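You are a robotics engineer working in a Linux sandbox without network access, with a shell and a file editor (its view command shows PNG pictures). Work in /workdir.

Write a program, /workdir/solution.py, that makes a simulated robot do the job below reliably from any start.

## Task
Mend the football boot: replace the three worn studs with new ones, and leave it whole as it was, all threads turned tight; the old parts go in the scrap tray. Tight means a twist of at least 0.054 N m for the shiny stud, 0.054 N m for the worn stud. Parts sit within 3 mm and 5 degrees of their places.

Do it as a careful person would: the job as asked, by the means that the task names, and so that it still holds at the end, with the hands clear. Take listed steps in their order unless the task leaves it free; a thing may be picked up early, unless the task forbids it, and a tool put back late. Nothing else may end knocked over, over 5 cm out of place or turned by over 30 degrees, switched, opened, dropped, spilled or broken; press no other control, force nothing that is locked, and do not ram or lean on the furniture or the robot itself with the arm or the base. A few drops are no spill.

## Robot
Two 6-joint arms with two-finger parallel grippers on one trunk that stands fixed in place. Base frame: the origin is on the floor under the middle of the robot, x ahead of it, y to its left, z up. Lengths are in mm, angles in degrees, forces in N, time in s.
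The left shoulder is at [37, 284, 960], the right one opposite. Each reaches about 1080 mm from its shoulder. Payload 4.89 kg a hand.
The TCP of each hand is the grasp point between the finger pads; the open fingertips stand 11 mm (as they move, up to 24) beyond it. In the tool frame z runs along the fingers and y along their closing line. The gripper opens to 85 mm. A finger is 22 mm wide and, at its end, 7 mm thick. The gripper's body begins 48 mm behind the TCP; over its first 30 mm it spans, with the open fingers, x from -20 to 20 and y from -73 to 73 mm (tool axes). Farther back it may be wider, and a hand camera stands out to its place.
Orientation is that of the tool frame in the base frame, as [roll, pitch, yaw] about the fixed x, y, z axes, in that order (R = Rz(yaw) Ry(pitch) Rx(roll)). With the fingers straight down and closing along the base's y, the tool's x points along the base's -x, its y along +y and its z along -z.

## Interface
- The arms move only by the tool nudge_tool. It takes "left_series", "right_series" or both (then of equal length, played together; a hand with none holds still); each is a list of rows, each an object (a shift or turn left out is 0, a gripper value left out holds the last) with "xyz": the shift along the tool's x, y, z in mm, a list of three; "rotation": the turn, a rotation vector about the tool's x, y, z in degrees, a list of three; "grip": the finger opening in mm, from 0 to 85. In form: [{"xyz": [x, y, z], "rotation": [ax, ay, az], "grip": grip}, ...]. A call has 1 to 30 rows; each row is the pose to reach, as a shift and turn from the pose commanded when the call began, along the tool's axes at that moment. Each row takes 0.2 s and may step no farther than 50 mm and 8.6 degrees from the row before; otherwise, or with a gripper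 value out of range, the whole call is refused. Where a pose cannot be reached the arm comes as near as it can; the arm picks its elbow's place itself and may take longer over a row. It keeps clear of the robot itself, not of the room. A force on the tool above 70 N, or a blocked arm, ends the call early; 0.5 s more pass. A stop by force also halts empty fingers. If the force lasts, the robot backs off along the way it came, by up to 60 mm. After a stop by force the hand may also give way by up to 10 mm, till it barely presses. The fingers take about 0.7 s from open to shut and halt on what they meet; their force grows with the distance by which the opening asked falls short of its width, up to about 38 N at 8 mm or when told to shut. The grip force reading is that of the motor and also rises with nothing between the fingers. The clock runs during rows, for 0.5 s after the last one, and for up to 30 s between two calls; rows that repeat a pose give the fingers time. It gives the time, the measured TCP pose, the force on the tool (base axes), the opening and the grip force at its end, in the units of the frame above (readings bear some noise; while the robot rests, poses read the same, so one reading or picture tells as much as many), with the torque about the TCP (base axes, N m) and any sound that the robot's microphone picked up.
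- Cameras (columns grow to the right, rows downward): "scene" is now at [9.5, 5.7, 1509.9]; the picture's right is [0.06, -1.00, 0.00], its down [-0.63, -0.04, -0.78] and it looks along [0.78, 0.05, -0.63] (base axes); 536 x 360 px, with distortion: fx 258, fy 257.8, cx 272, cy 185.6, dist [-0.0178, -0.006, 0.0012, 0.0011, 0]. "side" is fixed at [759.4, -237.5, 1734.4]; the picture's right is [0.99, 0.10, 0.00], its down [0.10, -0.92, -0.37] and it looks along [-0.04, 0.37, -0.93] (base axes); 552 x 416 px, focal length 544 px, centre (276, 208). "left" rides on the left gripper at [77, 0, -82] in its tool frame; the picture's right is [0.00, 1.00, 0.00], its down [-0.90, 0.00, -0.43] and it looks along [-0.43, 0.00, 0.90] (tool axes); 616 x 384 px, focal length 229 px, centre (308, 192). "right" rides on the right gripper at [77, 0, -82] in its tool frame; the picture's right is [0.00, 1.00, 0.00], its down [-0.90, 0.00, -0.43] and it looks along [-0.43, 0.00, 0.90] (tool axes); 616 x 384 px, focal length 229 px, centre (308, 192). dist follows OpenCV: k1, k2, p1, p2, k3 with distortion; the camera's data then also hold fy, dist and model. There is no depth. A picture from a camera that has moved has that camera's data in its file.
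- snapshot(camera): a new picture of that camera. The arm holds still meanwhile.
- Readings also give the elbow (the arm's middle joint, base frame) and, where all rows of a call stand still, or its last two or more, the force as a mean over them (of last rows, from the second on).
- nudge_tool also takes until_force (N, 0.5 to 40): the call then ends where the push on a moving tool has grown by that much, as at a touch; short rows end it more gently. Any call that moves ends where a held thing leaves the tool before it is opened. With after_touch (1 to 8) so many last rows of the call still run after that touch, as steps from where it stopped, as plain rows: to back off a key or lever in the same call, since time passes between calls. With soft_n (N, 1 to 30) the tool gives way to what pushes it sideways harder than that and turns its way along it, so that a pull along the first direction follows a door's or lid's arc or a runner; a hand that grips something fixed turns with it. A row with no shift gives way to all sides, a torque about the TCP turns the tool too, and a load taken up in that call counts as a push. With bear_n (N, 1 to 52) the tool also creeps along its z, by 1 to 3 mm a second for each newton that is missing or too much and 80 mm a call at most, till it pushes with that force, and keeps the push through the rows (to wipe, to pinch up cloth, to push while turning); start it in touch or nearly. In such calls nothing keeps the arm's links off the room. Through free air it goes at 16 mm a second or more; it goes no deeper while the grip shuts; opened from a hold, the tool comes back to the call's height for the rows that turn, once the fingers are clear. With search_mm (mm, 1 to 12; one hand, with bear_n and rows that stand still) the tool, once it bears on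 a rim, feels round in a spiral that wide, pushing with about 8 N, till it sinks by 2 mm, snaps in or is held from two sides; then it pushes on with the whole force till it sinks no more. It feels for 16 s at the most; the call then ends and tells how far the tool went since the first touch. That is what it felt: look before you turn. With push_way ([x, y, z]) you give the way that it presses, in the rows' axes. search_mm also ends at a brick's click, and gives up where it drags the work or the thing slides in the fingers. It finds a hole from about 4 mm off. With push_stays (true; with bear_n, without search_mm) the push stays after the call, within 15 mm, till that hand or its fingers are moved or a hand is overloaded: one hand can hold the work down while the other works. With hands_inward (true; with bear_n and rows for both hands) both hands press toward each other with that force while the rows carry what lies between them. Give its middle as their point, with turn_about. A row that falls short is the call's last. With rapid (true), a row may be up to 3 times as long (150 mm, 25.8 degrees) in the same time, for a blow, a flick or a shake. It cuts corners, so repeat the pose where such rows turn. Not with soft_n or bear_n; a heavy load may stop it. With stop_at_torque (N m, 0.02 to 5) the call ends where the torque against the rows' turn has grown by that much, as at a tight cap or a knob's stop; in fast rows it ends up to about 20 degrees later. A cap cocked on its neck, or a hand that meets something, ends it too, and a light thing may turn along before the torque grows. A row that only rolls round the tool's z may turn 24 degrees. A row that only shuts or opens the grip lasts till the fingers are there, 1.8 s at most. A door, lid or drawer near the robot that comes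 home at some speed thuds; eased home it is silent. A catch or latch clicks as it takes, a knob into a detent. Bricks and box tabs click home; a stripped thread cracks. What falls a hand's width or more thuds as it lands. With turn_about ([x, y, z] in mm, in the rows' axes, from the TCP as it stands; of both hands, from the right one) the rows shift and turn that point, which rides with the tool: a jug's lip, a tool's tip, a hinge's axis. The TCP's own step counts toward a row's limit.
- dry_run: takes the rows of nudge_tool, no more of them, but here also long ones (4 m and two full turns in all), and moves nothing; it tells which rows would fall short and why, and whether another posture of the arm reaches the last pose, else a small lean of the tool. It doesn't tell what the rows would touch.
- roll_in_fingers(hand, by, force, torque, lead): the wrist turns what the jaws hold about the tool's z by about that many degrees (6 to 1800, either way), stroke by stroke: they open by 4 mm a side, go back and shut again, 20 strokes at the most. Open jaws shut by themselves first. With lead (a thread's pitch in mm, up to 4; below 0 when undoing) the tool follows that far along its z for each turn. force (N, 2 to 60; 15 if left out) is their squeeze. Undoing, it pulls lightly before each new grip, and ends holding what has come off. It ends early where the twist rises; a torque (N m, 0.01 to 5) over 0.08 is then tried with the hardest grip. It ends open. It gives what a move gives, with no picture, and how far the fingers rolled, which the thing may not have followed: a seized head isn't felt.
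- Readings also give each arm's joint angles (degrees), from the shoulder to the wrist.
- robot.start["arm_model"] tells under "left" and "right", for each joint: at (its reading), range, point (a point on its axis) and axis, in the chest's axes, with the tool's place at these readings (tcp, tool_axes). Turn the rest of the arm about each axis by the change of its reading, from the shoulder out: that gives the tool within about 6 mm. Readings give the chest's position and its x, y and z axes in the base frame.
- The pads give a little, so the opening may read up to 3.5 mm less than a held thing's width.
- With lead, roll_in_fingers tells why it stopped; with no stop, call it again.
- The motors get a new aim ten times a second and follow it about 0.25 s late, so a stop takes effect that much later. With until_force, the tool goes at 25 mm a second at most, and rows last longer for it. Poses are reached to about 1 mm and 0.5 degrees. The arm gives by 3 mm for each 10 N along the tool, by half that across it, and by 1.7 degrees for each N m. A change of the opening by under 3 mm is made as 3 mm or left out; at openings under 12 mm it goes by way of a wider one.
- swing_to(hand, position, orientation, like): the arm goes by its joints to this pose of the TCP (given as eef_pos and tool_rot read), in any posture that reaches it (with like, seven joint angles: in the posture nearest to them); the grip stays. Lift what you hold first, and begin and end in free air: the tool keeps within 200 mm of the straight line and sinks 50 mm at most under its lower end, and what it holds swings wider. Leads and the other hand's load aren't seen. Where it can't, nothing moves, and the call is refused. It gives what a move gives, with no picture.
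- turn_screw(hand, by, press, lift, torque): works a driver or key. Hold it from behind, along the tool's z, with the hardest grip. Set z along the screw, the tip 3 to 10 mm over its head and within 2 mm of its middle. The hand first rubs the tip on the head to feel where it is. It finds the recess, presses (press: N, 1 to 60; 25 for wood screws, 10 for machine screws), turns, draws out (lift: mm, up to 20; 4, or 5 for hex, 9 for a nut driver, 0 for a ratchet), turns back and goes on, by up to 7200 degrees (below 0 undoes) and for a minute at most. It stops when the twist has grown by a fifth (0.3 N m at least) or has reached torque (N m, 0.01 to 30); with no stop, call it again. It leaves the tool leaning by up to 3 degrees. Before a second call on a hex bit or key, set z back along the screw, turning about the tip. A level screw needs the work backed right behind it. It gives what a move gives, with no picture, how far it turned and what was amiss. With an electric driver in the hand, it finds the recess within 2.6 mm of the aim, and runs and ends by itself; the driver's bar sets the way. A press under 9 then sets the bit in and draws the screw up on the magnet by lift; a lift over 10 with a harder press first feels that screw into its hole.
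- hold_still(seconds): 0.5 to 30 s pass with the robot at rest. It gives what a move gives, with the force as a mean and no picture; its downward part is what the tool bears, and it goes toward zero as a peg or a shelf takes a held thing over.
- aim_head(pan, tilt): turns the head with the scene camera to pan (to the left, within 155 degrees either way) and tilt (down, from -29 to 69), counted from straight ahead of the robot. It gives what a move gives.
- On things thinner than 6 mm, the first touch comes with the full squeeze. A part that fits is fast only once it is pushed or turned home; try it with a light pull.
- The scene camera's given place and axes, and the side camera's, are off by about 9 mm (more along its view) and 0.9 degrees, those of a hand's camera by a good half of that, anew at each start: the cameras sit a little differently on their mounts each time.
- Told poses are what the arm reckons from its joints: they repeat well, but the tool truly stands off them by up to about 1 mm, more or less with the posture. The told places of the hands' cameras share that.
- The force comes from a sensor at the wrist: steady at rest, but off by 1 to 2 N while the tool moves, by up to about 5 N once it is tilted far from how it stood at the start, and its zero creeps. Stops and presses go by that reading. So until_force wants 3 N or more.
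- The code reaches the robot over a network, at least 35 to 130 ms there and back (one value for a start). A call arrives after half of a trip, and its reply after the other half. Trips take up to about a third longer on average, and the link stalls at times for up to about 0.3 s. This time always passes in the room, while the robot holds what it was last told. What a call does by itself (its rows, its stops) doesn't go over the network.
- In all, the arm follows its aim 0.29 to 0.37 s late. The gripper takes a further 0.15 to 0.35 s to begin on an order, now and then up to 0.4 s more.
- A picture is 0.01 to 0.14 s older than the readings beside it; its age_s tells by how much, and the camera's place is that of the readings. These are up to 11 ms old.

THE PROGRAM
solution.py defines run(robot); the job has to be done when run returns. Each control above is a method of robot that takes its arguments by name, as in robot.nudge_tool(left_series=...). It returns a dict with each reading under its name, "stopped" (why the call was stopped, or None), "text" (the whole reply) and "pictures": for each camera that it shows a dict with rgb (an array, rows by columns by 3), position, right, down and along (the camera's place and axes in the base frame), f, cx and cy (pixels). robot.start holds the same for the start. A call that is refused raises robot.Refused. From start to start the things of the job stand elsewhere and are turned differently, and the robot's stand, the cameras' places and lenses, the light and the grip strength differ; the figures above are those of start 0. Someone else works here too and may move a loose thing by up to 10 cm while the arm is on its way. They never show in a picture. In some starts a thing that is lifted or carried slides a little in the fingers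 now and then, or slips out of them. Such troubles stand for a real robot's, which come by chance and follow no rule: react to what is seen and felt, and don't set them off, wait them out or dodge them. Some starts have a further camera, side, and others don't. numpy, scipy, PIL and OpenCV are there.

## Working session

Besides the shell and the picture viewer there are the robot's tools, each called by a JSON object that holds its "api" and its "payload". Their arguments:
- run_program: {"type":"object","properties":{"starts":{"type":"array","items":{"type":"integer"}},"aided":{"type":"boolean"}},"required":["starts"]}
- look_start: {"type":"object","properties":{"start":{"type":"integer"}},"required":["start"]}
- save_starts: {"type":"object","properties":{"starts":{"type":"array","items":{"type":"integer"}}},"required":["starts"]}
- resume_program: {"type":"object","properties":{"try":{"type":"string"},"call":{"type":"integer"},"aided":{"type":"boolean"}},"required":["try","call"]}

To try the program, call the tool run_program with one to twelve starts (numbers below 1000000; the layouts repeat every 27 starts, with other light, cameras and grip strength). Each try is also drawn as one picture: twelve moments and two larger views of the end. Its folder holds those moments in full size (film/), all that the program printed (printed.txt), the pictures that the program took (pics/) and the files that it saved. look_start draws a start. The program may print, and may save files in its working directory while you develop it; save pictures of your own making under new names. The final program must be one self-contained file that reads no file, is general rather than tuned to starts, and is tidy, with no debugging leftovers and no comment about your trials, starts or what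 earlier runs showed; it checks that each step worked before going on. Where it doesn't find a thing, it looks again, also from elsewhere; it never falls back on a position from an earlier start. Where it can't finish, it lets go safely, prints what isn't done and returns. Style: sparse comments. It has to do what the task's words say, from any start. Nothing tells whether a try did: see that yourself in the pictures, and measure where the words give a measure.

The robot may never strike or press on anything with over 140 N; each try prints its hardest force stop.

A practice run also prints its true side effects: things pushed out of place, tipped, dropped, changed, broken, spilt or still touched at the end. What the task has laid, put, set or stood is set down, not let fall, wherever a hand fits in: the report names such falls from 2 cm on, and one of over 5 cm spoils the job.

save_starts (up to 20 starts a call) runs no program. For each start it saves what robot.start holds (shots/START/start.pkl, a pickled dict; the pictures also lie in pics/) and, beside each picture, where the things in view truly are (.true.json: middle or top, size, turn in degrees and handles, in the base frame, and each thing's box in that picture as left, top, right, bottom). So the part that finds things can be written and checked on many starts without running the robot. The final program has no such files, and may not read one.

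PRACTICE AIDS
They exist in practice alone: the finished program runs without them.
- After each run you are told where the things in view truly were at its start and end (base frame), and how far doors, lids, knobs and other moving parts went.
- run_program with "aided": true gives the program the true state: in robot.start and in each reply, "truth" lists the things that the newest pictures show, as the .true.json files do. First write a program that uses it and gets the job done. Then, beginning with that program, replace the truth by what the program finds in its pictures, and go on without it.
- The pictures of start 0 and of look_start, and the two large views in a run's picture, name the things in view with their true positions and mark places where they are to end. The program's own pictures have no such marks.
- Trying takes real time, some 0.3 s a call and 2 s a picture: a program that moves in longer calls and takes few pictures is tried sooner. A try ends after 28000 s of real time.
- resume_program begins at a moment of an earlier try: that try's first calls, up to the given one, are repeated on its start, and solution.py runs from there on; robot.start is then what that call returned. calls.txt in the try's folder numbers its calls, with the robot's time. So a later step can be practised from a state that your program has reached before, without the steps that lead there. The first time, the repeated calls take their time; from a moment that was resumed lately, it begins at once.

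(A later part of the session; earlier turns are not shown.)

```bash
cd /workdir && cat src/e_plan.py src/f_turn.py
```

```text
# ---------------------------------------------------------------- planning

NARROW, HOVER = 28.0, 30.0      # the fingers' usual opening, and the height from which they come down


def leaning_hands(yaws, leans):
    """Hand orientations: each yaw with each lean toward each side."""
    yaw, lean, way = np.vstack([grid(yaws, [lean], range(0, 360, 30) if lean else [0]) for lean in leans]).T
    return turn(heading(way), lean) @ hand_axes(yaw)


def placed(local, P, R):
    return P[:, None].astype(np.float32) + local.astype(np.float32) @ R.transpose(0, 2, 1).astype(np.float32)


def lowest(R, opening):
    """The height of the hand's lowest point over the TCP."""
    balls = hand_balls(opening, 60)
    return (R[:, 2] @ balls[:, :3].T - balls[:, 3]).min(1)


def way_in(R):
    """The way nearest to straight down that runs along the pads."""
    return unit(R[..., 2, 1:2] * R[..., 1] - UP)


def runs(good):
    """For each place in a ring of flags, how many in a row are set from there on."""
    twice = np.r_[good, good, False]
    return np.array([min(np.argmin(twice[k:]), len(good)) for k in range(len(good))])


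class Planner:
    """Chooses poses and ways that an arm reaches and that keep off the things on the bench."""

    def __init__(self, bench, arm):
        self.bench, self.arm = bench, arm

    def clearance(self, P, R, opening, spacing=11, skip=(), held=None, table=True):
        balls = hand_balls(round(opening), spacing)
        if held:
            balls = np.vstack([balls, np.c_[held.at(held.shape.hull), np.zeros(len(held.shape.hull))]])
        least = []
        for k in range(0, len(P), 500):
            points = placed(balls[:, :3], P[k:k + 500], R[k:k + 500])
            room = self.bench.room(points, skip)
            room = np.minimum(room, points[..., 2] - self.bench.mat) if table else room
            links = self.arm.posture(P[k:k + 500], R[k:k + 500])[2]
            links = np.minimum(self.bench.room(links, skip), links[..., 2] - self.bench.mat)
            least.append(np.minimum((room - balls[:, 3]).min(1), np.where(links < 60, 2 * (links - 54), 60).min(1)))
        return np.concatenate(least) if least else np.zeros(0)

    def route(self, goal, opening):
        """Straight legs from where the hand is to a pose."""
        arm, bench = self.arm, self.bench
        room = lambda P, R: self.clearance(P, R, opening, held=arm.held)

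        def free(a, b):
            P, R = arm.line(a, b, 10, 4)
            gaps = room(np.vstack([a[0], P]), np.vstack([a[1][None], R]))
            return arm.reaches(P, R, 2)[2:].all() and gaps.min() >= min(12, gaps[0] - 1.5, gaps[-1] - 1.5)

        def stations(p, R):
            middle, axes = bench.boot_frame()
            aside = axes[:, 1] * np.sign((p - middle) @ axes[:, 1])
            inward = heading(bearing(arm.base - p))
            P = np.array([p - back * R[:, 2] + away * aside + pull * inward
                          for back, away in ((0, 0), (50, 0), (30, 50)) for pull in (0, 70, 150)])
            P = np.unique([np.maximum(P, [-9999, -9999, z]) for z in (bench.mat + 110, bench.boss + 60, bench.boss + 110)], axis=0)
            P = P.reshape(-1, 3)
            axes = np.broadcast_to(R, (len(P), 3, 3))
            return [(p, R)] + [(q, R) for q in P[arm.reaches(P, axes) & (room(P, axes) > 14)] if length(q - p) > 15]

        start = (arm.p, arm.R)
        if free(start, goal):
            return [goal]
        outs, ins = stations(*start), stations(*goal)
        leaves = functools.lru_cache(None)(lambda i: i == 0 or free(start, outs[i]))
        arrives = functools.lru_cache(None)(lambda j: j == 0 or free(ins[j], goal))
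        way = lambda i, j: length(np.diff([start[0], outs[i][0], ins[j][0], goal[0]], axis=0)).sum()
        for i, j in sorted(itertools.product(range(len(outs)), range(len(ins))), key=lambda pair: way(*pair)):
            if leaves(i) and arrives(j) and free(outs[i], ins[j]):
                return [outs[i]] * (i > 0) + [ins[j]] + [goal] * (j > 0)
        raise Trouble("the %s hand finds no free way" % arm.side)

    def viewpoint(self, target, distance, taken, floor):
        """A pose, above a floor, whose camera sees the target from a side unlike those taken."""
        arm = self.arm
        R = leaning_hands(range(0, 360, 20), (0, 12, 24, 36))
        sides = R @ [np.sin(np.radians(12)), 0, -np.cos(np.radians(12))]
        cost = 0.04 * np.abs(arm.posture(target, R)[0][:, 3] - arm.posture(arm.p, arm.R)[0][3])
        cost += 0.3 * between(sides, UP) - np.min([np.minimum(between(sides, other), 38) for other in taken] or [0], 0)
        found = []
        for far in distance * np.array([1, 1.2, 1.45]):
            P = target + far * sides - R @ [77, 0, -82]
            along = np.arange(16, far, 8)
            sight = self.bench.room(target + sides[:, None] * along[:, None]) - np.minimum(0.35 * along - 5, 12)
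            good = np.flatnonzero(arm.reaches(P, R, 20) & (sight.min(1) > 0) & (P[:, 2] + lowest(R, round(arm.width)) > floor))
            good = good[self.clearance(P[good], R[good], arm.width, 22, held=arm.held) > 20]
            found += [(cost[k] + 40 * far / distance, (P[k], R[k]), sides[k]) for k in good]
        return min(found, key=lambda choice: choice[0], default=(0, None, None))[1:]

    def strokes(self, socket):
        """How to turn a stud from above: (sweep, lowest yaw, the hand's pose at yaw 0 from the stud's foot)."""
        plans, yaws = [], np.arange(0, 360, 4)
        for lean in (0, 8, -8, 14, -14, 20, -20, 26, -26):
            tipped = hand_axes(0, lean)
            corner = np.array([11.0 * np.sign(lean), 0, fingertip(FLATS)])
            p = 2.0 * UP - 6.5 * np.sign(lean) * heading(0) - tipped @ corner
            P, R = socket.place + turn(UP, yaws) @ p, turn(UP, yaws) @ tipped
            good = self.arm.reaches(P + THREAD * UP, R, 14) & self.arm.reaches(P + HOVER * UP, R, 5)
            good &= self.clearance(P, R, NARROW, 5.5, ("boot",)) > 2
            sweeps = 4 * (runs(good) - 1)
            if sweeps.max() >= 68:
                plans.append((min(sweeps.max(), 300) - 3 * abs(lean), (sweeps.max(), yaws[sweeps.argmax()], (p, tipped))))
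        return max(plans, key=lambda plan: plan[0], default=(0, None))

    def insertion(self, held, socket):
        """The hand's pose in which a held stud stands on the socket, and how far it can turn from there."""
        yaws = np.arange(360, 0, -5)
        R = turn(UP, yaws) @ held.axes.T
        P = socket.place + THREAD * UP - R @ held.place
        room = np.minimum(self.clearance(P, R, NARROW, 5.5), 7) - 1.5
        room[~(self.arm.reaches(P, R, 14) & self.arm.reaches(P + HOVER * UP, R, 6))] = -1
        sideways = np.abs(self.arm.posture(P, R)[0][:, 2])
        plans = [(np.roll(room, -k)[:count + 1].min(), count, k) for count in (9, 12, 16) for k in range(len(yaws))]
        plans = [(least + count / 4 - sideways[k] / 60, count, k) for least, count, k in plans if least > 0]
        if not plans:
            return None
        merit, count, k = max(plans)
        return merit, (P[k], R[k]), 5 * count

    def rate_grasps(self, stud, R, shift, opening, straight, most):
        """Merits, places and soundness of grasps that reach down to what a stud lies on; shift is along tool x and y."""
        local = (stud.at(stud.shape.hull) - stud.middle) @ R
        ends = local[..., 1].min(1), local[..., 1].max(1)
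        touching = [np.exp(-np.abs(local[..., 1] - end[:, None]) / 0.4) for end in ends]
        contacts = np.array([np.einsum("nk,nkd->nd", w, local) / w.sum(1, keepdims=True) for w in touching])
        offset = np.c_[contacts[..., 0].mean(0) + shift[:, 0], np.mean(ends, 0) + shift[:, 1], np.zeros(len(R))]
        P = stud.middle + np.einsum("nij,nj->ni", R, offset)
        depth = (stud.level + 0.8 - P[:, 2] - lowest(R, opening)) / R[:, 2, 2]
        P += depth[:, None] * R[:, :, 2]
        gap = (opening - ends[1] + ends[0]) / 2 - np.abs(shift[:, 1])
        cover = np.minimum(depth + fingertip(FLATS) - contacts[..., 2], 11 - np.abs(contacts[..., 0] - offset[:, 0])).min(0)
        merit = np.minimum(cover, 5) + 0.8 * np.minimum(gap, 4.2) - 0.15 * gap - 0.2 * np.abs(shift[:, 1])
        lack = np.maximum((0.3 if straight else 1.8) - cover, 0) + np.maximum(1.8 - gap, 0)
        if straight:
            slant = between(R[:, :, 2], -stud.axes[:, 2])
            edge = (placed(grid(np.linspace(-11, 11, 12), [0], [fingertip(FLATS)]), P, R) - stud.place) @ stud.axes
            jutting = -edge[..., 2] - np.where(length(edge[..., :2]) < 7.5, 2.4, 5.5)
            merit -= slant / 12 + 0.7 * np.maximum(jutting.max(1) + 1.5, 0)
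            lack += np.maximum(jutting, 0).max(1) + np.maximum(slant - 58, 0)
        else:
            merit -= between(unit(contacts[1] - contacts[0]), [0, 1, 0]) / 12 + between(R[:, :, 2], -UP) / 25
        back, lifted = P - HOVER * way_in(R), P + HOVER * UP
        lack += 50 * ~(self.arm.reaches(P, R) & self.arm.reaches(back, R, 5) & self.arm.reaches(lifted, R, 5))
        keep = np.argsort(-(merit - 4 * lack))[:most]
        keep = keep[lack[keep] < 3]
        skip = (stud.support,) if stud.support != "tray" else ()
        room = np.min([self.clearance(at[keep], R[keep], wide, spacing, skip, table=False) for at, wide, spacing in
                       ((P, opening, 4), (P, FLATS + 4, 6), (back, opening, 11))], 0)
        lack = lack[keep] + np.maximum(1.2 - room, 0)
        return keep, merit[keep] + 1.3 * np.minimum(room, 4.5) - 4 * lack, P[keep], lack == 0

    def grasps(self, stud, straight):
        """Grasps of a loose stud, the best first: (merit, place, axes, opening).

        Straight ones close square on the hexagon and leave the thread free to go into a socket."""
        dice, found = np.random.default_rng(stud.tries), []
        axis = stud.axes[:, 2]
        if straight:
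            square = bearing(stud.axes[:, 1]) + np.arange(0, 360, 60) if abs(axis[2]) > 0.95 else bearing(axis) + np.array([0, 180])
            yaw, pitch, shift = grid(square, range(-64, 65, 4), np.arange(-8, 8.1, 0.5 if len(square) == 2 else 2)).T
            first = hand_axes(yaw, pitch), np.c_[shift, 0 * shift]
        else:
            lean = dice.normal(size=(6000, 3)) * [16, 16, 0]
            first = turn(lean, 1) @ hand_axes(dice.uniform(0, 360, len(lean))), dice.normal(size=(len(lean), 2)) * [4, 1]
        for opening in (25, 29) if straight else (25, 29, 33):
            R, shift = first
            for spread in (0,) if straight else (1, 0.6, 0.3, 0):
                keep, merit, P, sound = self.rate_grasps(stud, R, shift, opening, straight, 900 if R is first[0] else 400)
                found += [(merit[k], P[k], R[keep[k]], opening) for k in np.flatnonzero(sound)]
                best = np.repeat(keep[np.argsort(-merit)[:25]], 16)
                if not (spread and len(best)):
                    break
                R = turn(dice.normal(size=(len(best), 3)) * [3, 3, 7] * spread, 1) @ R[best]
                shift = shift[best] + dice.normal(size=(len(best), 2)) * [1.5, 0.7] * spread
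        return sorted(found, key=lambda grasp: -grasp[0])

    def free_places(self):
        """Spots on the mat, the best first, and for each the way that a stud's tip should point for a straight grasp."""
        bench = self.bench
        inside = cv2.distanceTransform(bench.mat_area, cv2.DIST_L2, 5)[::12, ::12]
        spots = np.c_[np.argwhere(inside > 28)[:, ::-1] * 12 + bench.corner, np.full(np.sum(inside > 28), bench.mat)]
        room = bench.room(spots + 5 * UP)
        safety = np.minimum(room, 45) / 5 + np.minimum(inside[inside > 28], 60) / 5 - length(spots - self.arm.p) / 60
        spots, safety, ways = spots[room > 24], safety[room > 24], np.arange(0, 360, 15)
        good = 0
        for pitch in (-60, -48):
            R = np.tile(hand_axes(ways, pitch), (len(spots), 1, 1))
            P = np.repeat(spots, len(ways), 0) + 10 * UP - 24 * R[:, :, 2]
            free = self.arm.reaches(P, R, 20) & (self.clearance(P, R, NARROW, 22, table=False) > 5)
            good = good + free.reshape(len(spots), len(ways)) / 2
        merit = (good > 0) * (sum(np.roll(good, k, 1) * (4 - abs(k)) for k in range(-3, 4)) + safety[:, None] + 10)
        best = [k for k in np.argsort(-merit.max(1)) if merit[k].any()][:10]
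        return spots[best], heading(ways[merit[best].argmax(1)])

    def setting_down(self, spots, ways=None):
        """The pose in which the held stud touches down at one of the spots, if so asked with its tip pointing a way."""
        arm, held, opening = self.arm, self.arm.held, round(self.arm.width + 9)
        R = leaning_hands(range(0, 360, 15), (0, 10, 20, 32, 45))
        under = (R[:, 2] @ held.at(held.shape.hull).T).min(1)
        fall = np.maximum(under - lowest(R, opening), 0)
        best = None
        for k, spot in enumerate(spots):
            P = spot - (R @ held.at(held.shape.middle)) * [1, 1, 0] + (fall - under)[:, None] * UP
            cost = 1.5 * fall + between(R[:, :, 2], -UP) / 10 + np.abs(arm.posture(P, R)[0][:, 3]) / 60 + k / 4
            cost += 0 if ways is None else between(R @ held.axes[:, 2], ways[k]) / 3
            good = np.flatnonzero((fall < 10) & arm.reaches(P, R) & arm.reaches(P + (HOVER + 10) * UP, R, 5))
            good = good[np.argsort(cost[good])[:300]]
            room = np.min([self.clearance(P[good] + rise * UP, R[good], opening, 7, held=held, table=False) for rise in (0, HOVER + 10)], 0)
            for j, gap in zip(good[room > 3], room[room > 3]):
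                if best is None or cost[j] - min(gap, 12) < best[0]:
                    best = (cost[j] - min(gap, 12), (P[j], R[j]))


# ---------------------------------------------------------------- turning a stud in its socket

TURNING_GRIP, TIGHT = 10.0, 0.14        # the opening asked while turning; the twist to reach, in N m


def holds_fast(arm):
    """Pulls lightly: whether what the fingers hold is fast. If so the hand goes back."""
    p, before = arm.p.copy(), arm.rest()[2]
    arm.play([(p + rise * UP, arm.R) for rise in (1.2, 2.4, 2.4, 2.4, 2.4)])
    pull = before - arm.force[2]
    print("   pull %.1f" % pull)  #D
    if pull > 2.2:
        arm.go(p)
    return pull > 2.2


class Strokes:
    """Turns the stud in a socket from above; sense 1 undoes it, -1 drives it in."""

    def __init__(self, arm, socket, plan, sense):
        self.arm, self.socket, self.sense = arm, socket, sense
        sweep, low, self.hand = plan
        self.first, self.last = (low, low + sweep)[::sense]
        self.step = 20 if between(self.hand[1][:, 2], -UP) < 1 else 8
        self.yaw = self.square(2)

    def square(self, later=0):
        """The first yaw of the sweep, or a later one, at which the pads face two flats."""
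        ahead = self.sense * (self.socket.flat - 90 - self.first + self.sense) % 60 - 1
        return self.first + self.sense * (ahead + 60 * min(later, (abs(self.last - self.first) - ahead) // 60))

    def pose(self, lift=0.0):
        spin = turn(UP, self.yaw)
        return self.socket.place + spin @ self.hand[0] + (self.socket.rise() + lift) * UP, spin @ self.hand[1]

    def advance(self, yaw):
        if self.arm.grip < FLATS:
            self.socket.turns_in -= yaw - self.yaw
            self.socket.flat += yaw - self.yaw
        self.yaw = yaw
        return self.pose()

    def swing(self, yaw, step=None, **options):
        """Turns the hand about the stud, following the thread while the fingers are shut."""
        start = self.yaw
        yaws = np.linspace(start, yaw, int(np.ceil(abs(yaw - start) / (step or self.step))) + 1)
        stopped = self.arm.play([self.advance(y) for y in yaws], **options)
        if stopped:
            middle = (start + yaw) / 2
            self.advance(middle + (bearing(self.arm.axes[:, 1]) - 90 - middle + 180) % 360 - 180)
            if not options:
                raise Trouble("a stroke was stopped")
        return stopped

    def grip(self, later=0):
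        """Takes a new grip, and feels where the stud's middle is."""
        arm, socket = self.arm, self.socket
        if arm.grip < FLATS:
            arm.set_grip(NARROW - 2)
        self.swing(self.square(later))
        self.idle = self.twist()
        arm.play([(*self.pose(), TURNING_GRIP), self.pose()])
        if not FLATS - 3.5 < arm.width < FLATS + 3.5:
            raise Trouble("the fingers missed the stud")
        across = heading(self.yaw + 90)
        print("   grip %.0f w%.1f e%.1f F%s" % (socket.turns_in, arm.width, (arm.at - socket.place) @ across, arm.force)) if later or abs((arm.at - socket.place) @ across) > 0.6 or arm.width > 16.5 else None  #D
        socket.place = socket.place + across * ((arm.at - socket.place) @ across)

    def take_hold(self):
        arm, (p, R) = self.arm, self.pose()
        arm.settle(p + HOVER * UP, R)
        if arm.touch(p + np.arange(HOVER, -1, -2)[:, None] * UP, R):
            raise Trouble("a finger came down on the boot")
        for later in (2, 1):
            self.grip(later)

    def twist(self):
        """The torque on the hand about the stud's axis."""
        arm = self.arm
        return arm.torque[2] + np.cross(arm.at - self.socket.place, arm.force)[2] / 1000

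    def undo(self):
        """Ends with the free stud in the fingers."""
        while self.socket.turns_in > -1200:
            self.grip()
            self.swing(self.last)
            if self.socket.turns_in < 330 and not holds_fast(self.arm):
                return
        self.socket.turns_in = HOME / 2
        raise Trouble("a worn stud does not come out")

    def drive_home(self):
        """Tells whether the stud is tight; if not, it had not taken the thread and is in the fingers."""
        socket, tested = self.socket, False
        while socket.turns_in < HOME + 900:
            self.grip()
            brisk = max(self.last, self.yaw - max(HOME - 150 - socket.turns_in, 0))
            stopped = brisk < self.yaw - 1 and self.swing(brisk, stop_at_torque=0.12)
            if not stopped and self.yaw > self.last + 1:
                stopped = self.swing(self.last, 4, stop_at_torque=0.08)
            if (stopped or socket.turns_in > HOME - 300 and self.twist() - self.idle > 0.06) and self.tighten():
                return True
            if not tested and not holds_fast(self.arm):
                return False
            tested = socket.turns_in < HOME + 300
        raise Trouble("a new stud does not get tight")

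    def tighten(self):
        """Goes on in small steps while the twist rises, till it is enough."""
        for _ in range(30):
            twists = []
            for _ in range(2):
                self.arm.rest(0.5)
                twists.append(self.twist() - self.idle)
            print("   twist %.0f %.3f w%.1f" % (self.socket.turns_in, np.mean(twists), self.arm.width), self.arm.force)  #D
            if np.mean(twists) > TIGHT:
                if self.socket.turns_in < HOME - 500:
                    raise Trouble("a new stud jams")
                return True
            if np.mean(twists) < 0.015 or self.yaw < self.last - 2:
                break
            self.swing(self.yaw - (1.5 if np.mean(twists) > 0.06 else 3))
        return False
```

```bash
cd /workdir && cat src/g_job.py
```

```text
# ---------------------------------------------------------------- the job

class Job:
    def __init__(self, robot):
        self.robot = robot
        self.arms = [Arm(robot, side) for side in ("left", "right")]
        self.arm = self.bench = None
        self.surveyed = self.inspected = False
        self.in_tray = 0
        self.lost_at = []

    @property
    def planner(self):
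        return Planner(self.bench, self.arm)

    # -- getting about

    def travel(self, goal, opening=None):
        arm = self.arm
        if opening and abs(opening - arm.grip) > 0.5:
            arm.set_grip(opening)
        arm.sync()
        poses, at = [], (arm.p, arm.R)
        for station in self.planner.route(goal, arm.width):
            poses += [*zip(*arm.line(at, station, 25 if arm.held else 40)), station]
            at = station
        arm.parked = False
        stopped = arm.play(poses)
        if arm.held:
            self.check_held()
        if stopped or length(arm.at - goal[0]) > 5:
            raise Trouble("the %s hand did not get through: %s" % (arm.side, stopped))

    def lift(self, height=HOVER):
        arm = self.arm
        arm.go(arm.p + height * UP, step=8)
        if arm.held:
            self.check_held()

    def check_held(self):
        arm = self.arm
        if arm.reply["stopped"]:
            arm.rest(1.0)
        if arm.width < 9:
            arm.held = None
            self.lost_at.insert(0, arm.at.copy())
            raise Trouble("a stud slipped out of the fingers")

    def park(self, arm):
        if not arm.parked:
            self.arm = arm
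            self.travel((arm.base * [1, 0.9, 1] + [420, 0, 200], hand_axes(0)))
            arm.parked = True

    def use(self, arm):
        """Makes an arm the working one, with the other out of its way."""
        for other in self.arms:
            if other is not arm:
                self.park(other)
        self.arm = arm
        if not (arm.calibrated and self.surveyed):
            self.survey()

    def nearest_arm(self, place):
        return min(self.arms, key=lambda arm: length(arm.base - place) - 40 * (arm is self.arm))

    # -- looking

    def pictures(self, target, distance, count, floor=0.0):
        views, taken = [], []
        self.bench.enter()
        for _ in range(count):
            pose, side = self.planner.viewpoint(target, distance, taken, floor)
            if pose:
                self.travel(pose)
                views.append(self.arm.look())
                taken.append(side)
        return views

    def glance(self):
        """Finds the sole roughly with the head's camera, taking it to lie a little below the shoulders."""
        level = self.arms[0].base[2] - 60
        for pan in (None, 0, -35, 35, -70, 70):
            if pan is not None:
                for arm in self.arms:
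                    arm.go(arm.base * [1, 0.9, 1] + [420, 0, 200], hand_axes(0))
                self.robot.aim_head(pan=pan, tilt=40)
            view = View(self.robot.snapshot(camera="scene")["pictures"]["scene"])
            for outline in outlines(tinted(cv2.blur(view.rgb, (3, 3)), "sole from afar"), 1, 2):
                sole = view.on_plane(outline, level)
                wide, long = sorted(cv2.minAreaRect(sole[:, :2].astype(np.float32))[1])
                if 190 < long < 380 and 60 < wide < 190:
                    self.bench = Bench(sole.mean(0))
                    self.bench.sole = sole
                    self.bench.enter()
                    return
        raise Trouble("the boot is not to be seen")

    def survey(self):
        """Looks the bench over from above; the first time, an arm's camera is calibrated on these pictures."""
        arm, bench = self.arm, self.bench
        fresh = "plate" not in bench.boxes
        if not arm.calibrated:
            arm.set_grip(85)
        middle, axes = bench.boot_frame()
        views = [v for x in (-55, 55) for v in self.pictures(middle + x * axes[:, 0], 250, 3, bench.boss + 60)]
        if len(views) < 3:
            raise Trouble("the %s camera cannot be brought over the boot" % arm.side)
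        if fresh:
            bench.sole = bench.find_sole(views)
            bench.mat = bench.boss - bench.LAST
            middle, axes = bench.boot_frame()
        for x, y in ((60, 130), (-100, 130), (-100, -130), (60, -130)):
            views += self.pictures(middle + axes @ [x, y, -bench.LAST], 300, 2, bench.boss + 45)
        if not arm.calibrated:
            calibrate(arm, views)
        if fresh:
            bench.find_sockets(views)
            bench.find_plate(views)
            if bench.find_box(views, "rack"):
                bench.mat = bench.boxes["rack"].place[2]
        else:
            bench.find_boot_again(views)
            bench.find_box(views, "rack")
        bench.find_box(views, "tray")
        for view in views:
            view.maps = {}
        arm.overview = views
        bench.find_clutter([view for each in self.arms for view in each.overview])
        bench.enter()
        arm.set_grip(NARROW)
        self.surveyed = True
        print("survey", arm.side, len(views), arm.lens.round(1), "boss %.1f mat %.1f" % (bench.boss, bench.mat), {k: b.place[:2].round() for k, b in bench.boxes.items()}, [(s.state[0], *s.place[:2].round(1)) for s in bench.sockets])  #D

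    def look_at_socket(self, socket):
        views = self.pictures(socket.place + 15 * UP, 170, 2)
        self.bench.track_boot(views, socket.place.copy())
        return views

    def stud_in(self, socket, views):
        """The shiny stud that the views show standing in a socket, if there is one."""
        rough = socket.place + socket.rise() * UP
        near = views_of(views, rough + 10 * UP, 4)
        if near:
            fits = [NEW.fit(near, rough, turn(UP, spin), [1, 1, 0.6, 0, 0, 8]) for spin in (0, 20, 40)]
            stud = max(fits, key=lambda f: f.score)
            print("   stud in: %.2f" % stud.score, (stud.place - rough).round(1), "flat %.0f" % ((bearing(stud.axes[:, 0]) - socket.flat + 30) % 60 - 30))  #D
            return stud if stud.score > 0.45 and length(stud.place - rough) < 5 else None

    def look_at_tray(self):
        bench = self.bench
        if "tray" not in bench.boxes:
            raise Trouble("the tray has not been seen")
        views = []
        for distance in (220, 330):
            views += self.pictures(bench.boxes["tray"].place + 25 * UP, distance, 2)
            if views and bench.find_box(views, "tray"):
                bench.enter()
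                return views
        raise Trouble("the tray is not where it was")

    def look_for_loose(self, place, radius, views):
        bench = self.bench
        if len(views) > 1:
            for name in ("rack", "tray"):
                if name not in bench.boxes or length(bench.boxes[name].place - place) < radius + 170:
                    bench.find_box(views, name)
            return bench.find_loose(views, place, radius, (NEW, WORN) if self.strays() else (NEW,))
        return []

    def search(self, shape):
        """Looks where a stud was lost, around the rack, then all round the boot and on it."""
        bench = self.bench
        middle, axes = bench.boot_frame()
        places = [np.r_[place[:2], bench.mat] for place in self.lost_at[:1]]
        places += [bench.boxes["rack"].place] if "rack" in bench.boxes and shape is NEW else []
        places += [middle + axes @ [x, y, -bench.LAST] for x, y in ((0, -120), (-150, -100), (-150, 100), (0, 120), (150, 100), (150, -100))]
        for place in places + [middle]:
            self.use(self.nearest_arm(place))
            views = [v for x in (-45, 45) for v in self.pictures(place + x * axes[:, 0] + 20 * UP, 220, 3)]
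            self.look_for_loose(place, 135, views)
            if self.wanted(shape):
                return
        raise Trouble("no %s stud is to be seen" % ("new" if shape is NEW else "worn"))

    def wanted(self, shape):
        return [s for s in self.bench.loose if s.shape is shape and s.tries < 5 and (shape is NEW or s.support != "tray")]

    def strays(self):
        """How many worn studs are out of the boot, but not in the tray."""
        return sum(s.mended and s.state != "worn" for s in self.bench.sockets) - self.in_tray

    def look_at_held(self, twists=(0,)):
        arm = self.arm
        held = fit_held_stud(arm.look(), arm.held, twists)
        print("   held %.2f w%.1f" % (held.score, arm.width), held.place.round(1), held.axes[:, 2].round(2), "moved", (held.place - arm.held.place).round(1), "%.0f" % between(held.axes[:, 2], arm.held.axes[:, 2]))  #D
        if held.score > 0.35:
            arm.held = held
        return held.score > 0.35

    # -- picking up and setting down

    def choose_loose(self, shape):
        """Picks the stud that is easiest to get at, and looks at it closely."""
        bench = self.bench
        for _ in range(6):
            if not self.wanted(shape):
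                self.search(shape)
            choices = []
            for stud, arm in itertools.product(self.wanted(shape), self.arms):
                bench.enter(stud)
                grasps = Planner(bench, arm).grasps(stud, False)
                ease = grasps[0][0] if grasps else -20
                choices.append((ease + 15 * min(stud.score, 0.8) + 20 * (stud.score > 9) - 3 * stud.tries
                                - length(arm.base - stud.middle) / 30, stud, arm))
            _, stud, arm = max(choices, key=lambda choice: choice[0])
            self.use(arm)
            views = self.pictures(stud.middle + 8 * UP, 150, 3)
            found = [s for s in self.look_for_loose(stud.middle, 55, views) if s.shape is shape and length(s.middle - stud.middle) < 25]
            if found:
                return min(found, key=lambda s: length(s.middle - stud.middle))
            bench.tried += [stud.middle] * 2
            bench.loose = [s for s in bench.loose if s is not stud]
        raise Trouble("no stud is where it was seen")

    def straight_grasp(self, stud, socket):
        """The best grasp from which the stud can go straight into the socket."""
        self.bench.enter(stud)
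        kinds = {}
        for grasp in self.planner.grasps(stud, True):
            kinds.setdefault(round(15 * stud.axes[:, 2] @ grasp[2][:, 0]), grasp)
        self.bench.enter(socket)
        plans = [(self.planner.insertion(stud.seen_from(*grasp[1:3]), socket), grasp) for grasp in kinds.values()]
        return max(((plan[0] + grasp[0], grasp) for plan, grasp in plans if plan), key=lambda pair: pair[0], default=(0, None))[1]

    def pick_up(self, stud, grasp=None):
        arm, bench = self.arm, self.bench
        bench.tried.append(stud.middle)
        bench.enter(stud)
        grasp = grasp or next(iter(self.planner.grasps(stud, False)), None)
        stud.tries += 1
        if not grasp:
            raise Trouble("the fingers find no room beside a stud")
        merit, p, R, opening = grasp
        way = way_in(R)
        bench.enter()
        self.travel((p - HOVER * way, R), opening)
        arm.settle(p - HOVER * way, R)
        touched = arm.touch(p + np.r_[-HOVER:-4:2, -4:2.6][:, None] * way, R)
        short = (p - arm.at) @ way
        print("pick %s merit %.1f lean %.0f open %d short %.1f" % (stud.middle.round(1), merit, between(R[:, 2], -UP), opening, short), touched, arm.force)  #D
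        if short < 2.5:
            arm.go(arm.p - (0.9 if touched else 1.5) * way)
            arm.play([(arm.p, arm.R, 0), (arm.p, arm.R)])
        if short >= 2.5 or not 11.5 < arm.width < 25.5:
            arm.set_grip(opening)
            arm.go(p - HOVER * way, step=8)
            raise Trouble("the fingers did not get round a stud")
        arm.held = stud.seen_from(arm.at, arm.axes)
        bench.loose = [s for s in bench.loose if s is not stud]
        bench.enter()
        self.lift()

    def set_down(self, pose):
        """Lowers the held stud till it touches and lets go; returns it as it lies."""
        arm, (p, R) = self.arm, pose
        self.travel((p + (HOVER + 10) * UP, R))
        touched = arm.touch(p + np.r_[HOVER + 10:6:-3, 6:-7:-1][:, None] * UP, R)
        self.check_held()
        print("set down", touched, "%.1f" % (arm.at[2] - p[2]), arm.at)  #D
        if arm.at[2] > p[2] + 16:
            self.lift(15)
            raise Trouble("something is in the way where a stud was to be laid")
        stud, arm.held = arm.held.carried_by(arm.at, arm.axes), None
        arm.go(arm.p + 0.4 * touched * UP)
        arm.play([(arm.p, arm.R, round(arm.width + 9)), (arm.p, arm.R), (arm.p, arm.R)])
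        arm.go(arm.p - HOVER * way_in(R), step=6)
        return stud

    def lay_out(self):
        """Lays the held stud on a free part of the mat, so that it can be taken straight."""
        bench = self.bench
        bench.enter()
        pose = self.planner.setting_down(*self.planner.free_places())
        if not pose:
            raise Trouble("the mat has no free place")
        stud = bench.lying(self.set_down(pose), "table", bench.mat)
        stud.score = np.inf
        bench.loose.append(stud)

    def tray_spots(self):
        """Places on the tray's floor, those not yet used first."""
        tray = self.bench.boxes["tray"]
        return [tray.at([x, y, Bench.TRAY_FLOOR]) for x in np.roll([0, -28, 28], -self.in_tray)[:1] for y in (0, 12, -12)]

    def scrap(self):
        self.look_at_tray()
        pose = self.planner.setting_down(self.tray_spots())
        if not pose:
            raise Trouble("the hand does not get into the tray")
        self.set_down(pose)
        self.in_tray += 1

    # -- the steps

    def stroke_plan(self, arm, socket):
        self.bench.enter(socket)
        return Planner(self.bench, arm).strokes(socket)

    def turning_arm(self, socket, to_tray):
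        """The arm that turns a stud best, and if so asked can then take it to the tray."""
        choices = []
        for arm in self.arms:
            merit, plan = self.stroke_plan(arm, socket)
            if plan and to_tray and "tray" in self.bench.boxes:
                arm.held = Thing(WORN, np.zeros(3), np.eye(3)).seen_from(*plan[2])
                merit -= 0 if Planner(self.bench, arm).setting_down(self.tray_spots()) else 500
                arm.held = None
            choices += [(merit + 40 * (arm is self.arm), arm)] if plan else []
        if not choices:
            raise Trouble("neither hand gets at a stud in the boot")
        return max(choices, key=lambda choice: choice[0])[1]

    def take_hold(self, socket, sense):
        plan = self.stroke_plan(self.arm, socket)[1]
        if not plan:
            raise Trouble("the hand does not get at a stud in the boot")
        strokes = Strokes(self.arm, socket, plan, sense)
        print("strokes", self.arm.side, socket.place.round(1), "sweep %d lean %.0f" % (plan[0], between(plan[2][1][:, 2], -UP)), "t", self.arm.reply["time"])  #D
        self.bench.enter()
        self.travel(strokes.pose(HOVER), NARROW - 2)
        strokes.take_hold()
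        return strokes

    def carry_off(self, socket):
        """Lifts the free stud in the fingers off its socket."""
        arm = self.arm
        stud = socket.stud()
        stud.place = stud.place + 2.4 * UP
        arm.held, socket.state = stud.seen_from(arm.at, arm.axes), "empty"
        arm.set_grip(0)
        self.lift()

    def take_out(self, socket):
        self.use(self.turning_arm(socket, True))
        self.look_at_socket(socket)
        self.take_hold(socket, 1).undo()
        print("out at %.0f" % socket.turns_in)  #D
        self.carry_off(socket)
        self.scrap()

    def clear_away(self):
        self.pick_up(self.choose_loose(WORN))
        self.look_at_held(range(-45, 46, 15))
        self.scrap()

    def supply(self, socket):
        """Starts a new stud in a socket, or first lays it where it can be taken straight."""
        stud = self.choose_loose(NEW)
        grasp = self.straight_grasp(stud, socket)
        self.pick_up(stud, grasp)
        if grasp:
            self.start_thread(socket)
        else:
            self.look_at_held(range(-45, 46, 15))
            self.lay_out()

    def insertion(self, socket):
        self.bench.enter(socket)
        plan = self.look_at_held() and self.planner.insertion(self.arm.held, socket)
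        self.bench.enter()
        if not plan:
            raise Trouble("a new stud sits badly in the fingers")
        return plan[1:]

    def start_thread(self, socket):
        arm = self.arm
        self.look_at_socket(socket)
        (p, R), sweep = self.insertion(socket)
        self.travel((p + HOVER * UP, R))
        (p, R), sweep = self.insertion(socket)
        self.travel((p + HOVER * UP, R))
        arm.settle(p + HOVER * UP, R)
        across = heading(bearing(R[:, 1]))
        for x, y in ((0, 0), (3, 0), (-3, 0), (0, 3), (0, -3), (3, 3), (-3, -3), (3, -3), (-3, 3)):
            aim = p + x * np.cross(across, UP) + y * across
            arm.go(aim + 6 * UP, R, step=8)
            touched = arm.touch(aim + np.arange(5, -4.1, -0.8)[:, None] * UP, R)
            self.check_held()
            print("insert", (x, y), touched, (arm.at - aim).round(1), "sweep", sweep, "lean %.0f" % between(R[:, 2], -UP), arm.force)  #D
            start, axis = arm.at - 0.5 * UP, socket.place + arm.at - p
            path = [(axis + turn(UP, -by) @ (start - axis) - by * PITCH / 360 * UP, turn(UP, -by) @ R) for by in range(0, sweep + 1, 5)]
            if touched and arm.at[2] < aim[2] + 3.5:
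                stopped = arm.play(path)
                self.check_held()
                if not stopped and holds_fast(arm):
                    socket.state, socket.turns_in = "started", sweep
                    socket.flat = bearing((arm.axes @ arm.held.axes)[:, 0])
                    arm.held = None
                    arm.set_grip(NARROW)
                    self.lift()
                    return
            arm.go(arm.p + 5 * UP, step=3)
        self.lift()
        raise Trouble("a new stud does not take the thread")

    def drive_home(self, socket):
        self.use(self.turning_arm(socket, False))
        stud = self.stud_in(socket, self.look_at_socket(socket))
        if not stud:
            socket.state = "empty"
            self.lost_at.insert(0, socket.place.copy())
            raise Trouble("a new stud did not stay in its socket")
        socket.place, socket.flat = np.r_[stud.place[:2], socket.place[2]], bearing(stud.axes[:, 0])
        if self.take_hold(socket, -1).drive_home():
            print("tight at %.0f" % socket.turns_in)  #D
            socket.state, socket.turns_in = "sound", HOME
            self.arm.set_grip(NARROW - 2)
            self.lift()
        else:
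            self.carry_off(socket)
            self.start_thread(socket)

    def inspect(self):
        """Sees that each socket holds a shiny stud, and that the worn ones lie in the tray."""
        bench = self.bench
        for socket in (s for s in bench.sockets if s.mended):
            if not self.stud_in(socket, self.look_at_socket(socket)):
                raise Trouble("a new stud is not to be seen in its socket")
        self.use(self.nearest_arm(bench.boxes["tray"].place))
        self.look_at_tray()
        place = bench.boxes["tray"].place
        found = bench.find_loose(self.pictures(place + 25 * UP, 150, 3), place, 70, (WORN,))
        self.in_tray = min(sum(stud.support == "tray" for stud in found), WORN_STUDS)
        self.inspected = True

    def next_step(self):
        """What is to be done next, or None."""
        if not self.bench:
            return self.glance
        if not self.surveyed:
            return lambda: self.use(self.nearest_arm(self.bench.boot_frame()[0]))
        sockets = sorted(self.bench.sockets, key=lambda socket: -socket.place[0])
        for state, step in (("started", self.drive_home), ("worn", self.take_out), ("empty", self.supply)):
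            for socket in sockets:
                if socket.state == state:
                    return functools.partial(step, socket)
        if self.strays():
            return self.clear_away
        return None if self.inspected else self.inspect

    def free_hand(self):
        """Lets go safely, whatever the hand was doing."""
        arm = self.arm
        if not arm:
            return
        arm.rest(0.5)
        arm.sync()
        if arm.held and arm.width > 9:
            try:
                return self.lay_out()
            except Trouble as trouble:
                print("Trouble:", trouble)
            if arm.held:
                arm.touch(arm.p - np.arange(3, 400, 3)[:, None] * UP, arm.R)
                self.lost_at.insert(0, arm.at.copy())
        arm.held = None
        if arm.width < NARROW - 3:
            arm.set_grip(NARROW)
        if arm.p[2] < self.bench.boss + 60:
            self.lift()

    def work(self):
        troubles = 0
        for _ in range(60):
            step = self.next_step()
            if not step or troubles > 14:
                return
            try:
                step()
            except (Trouble, self.robot.Refused) as trouble:
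                print("Trouble:", trouble)
                troubles += 1
                self.free_hand()
                self.surveyed = False

    def left_to_do(self):
        if not (self.bench and self.bench.sockets):
            return ["the worn studs were not found"]
        words = {"worn": "a worn stud is still in the boot", "empty": "a socket is empty", "started": "a new stud is not tight"}
        return ([words[s.state] for s in self.bench.sockets if s.state in words]
                + ["a worn stud is not in the tray"] * self.strays())


def run(robot):
    job = Job(robot)
    job.work()
    for arm in job.arms if job.bench else ():
        try:
            job.park(arm)
        except (Trouble, robot.Refused) as trouble:
            print("Trouble:", trouble)
    left = job.left_to_do()
    print("Not done: " + "; ".join(left) if left else "The boot is mended.")
```

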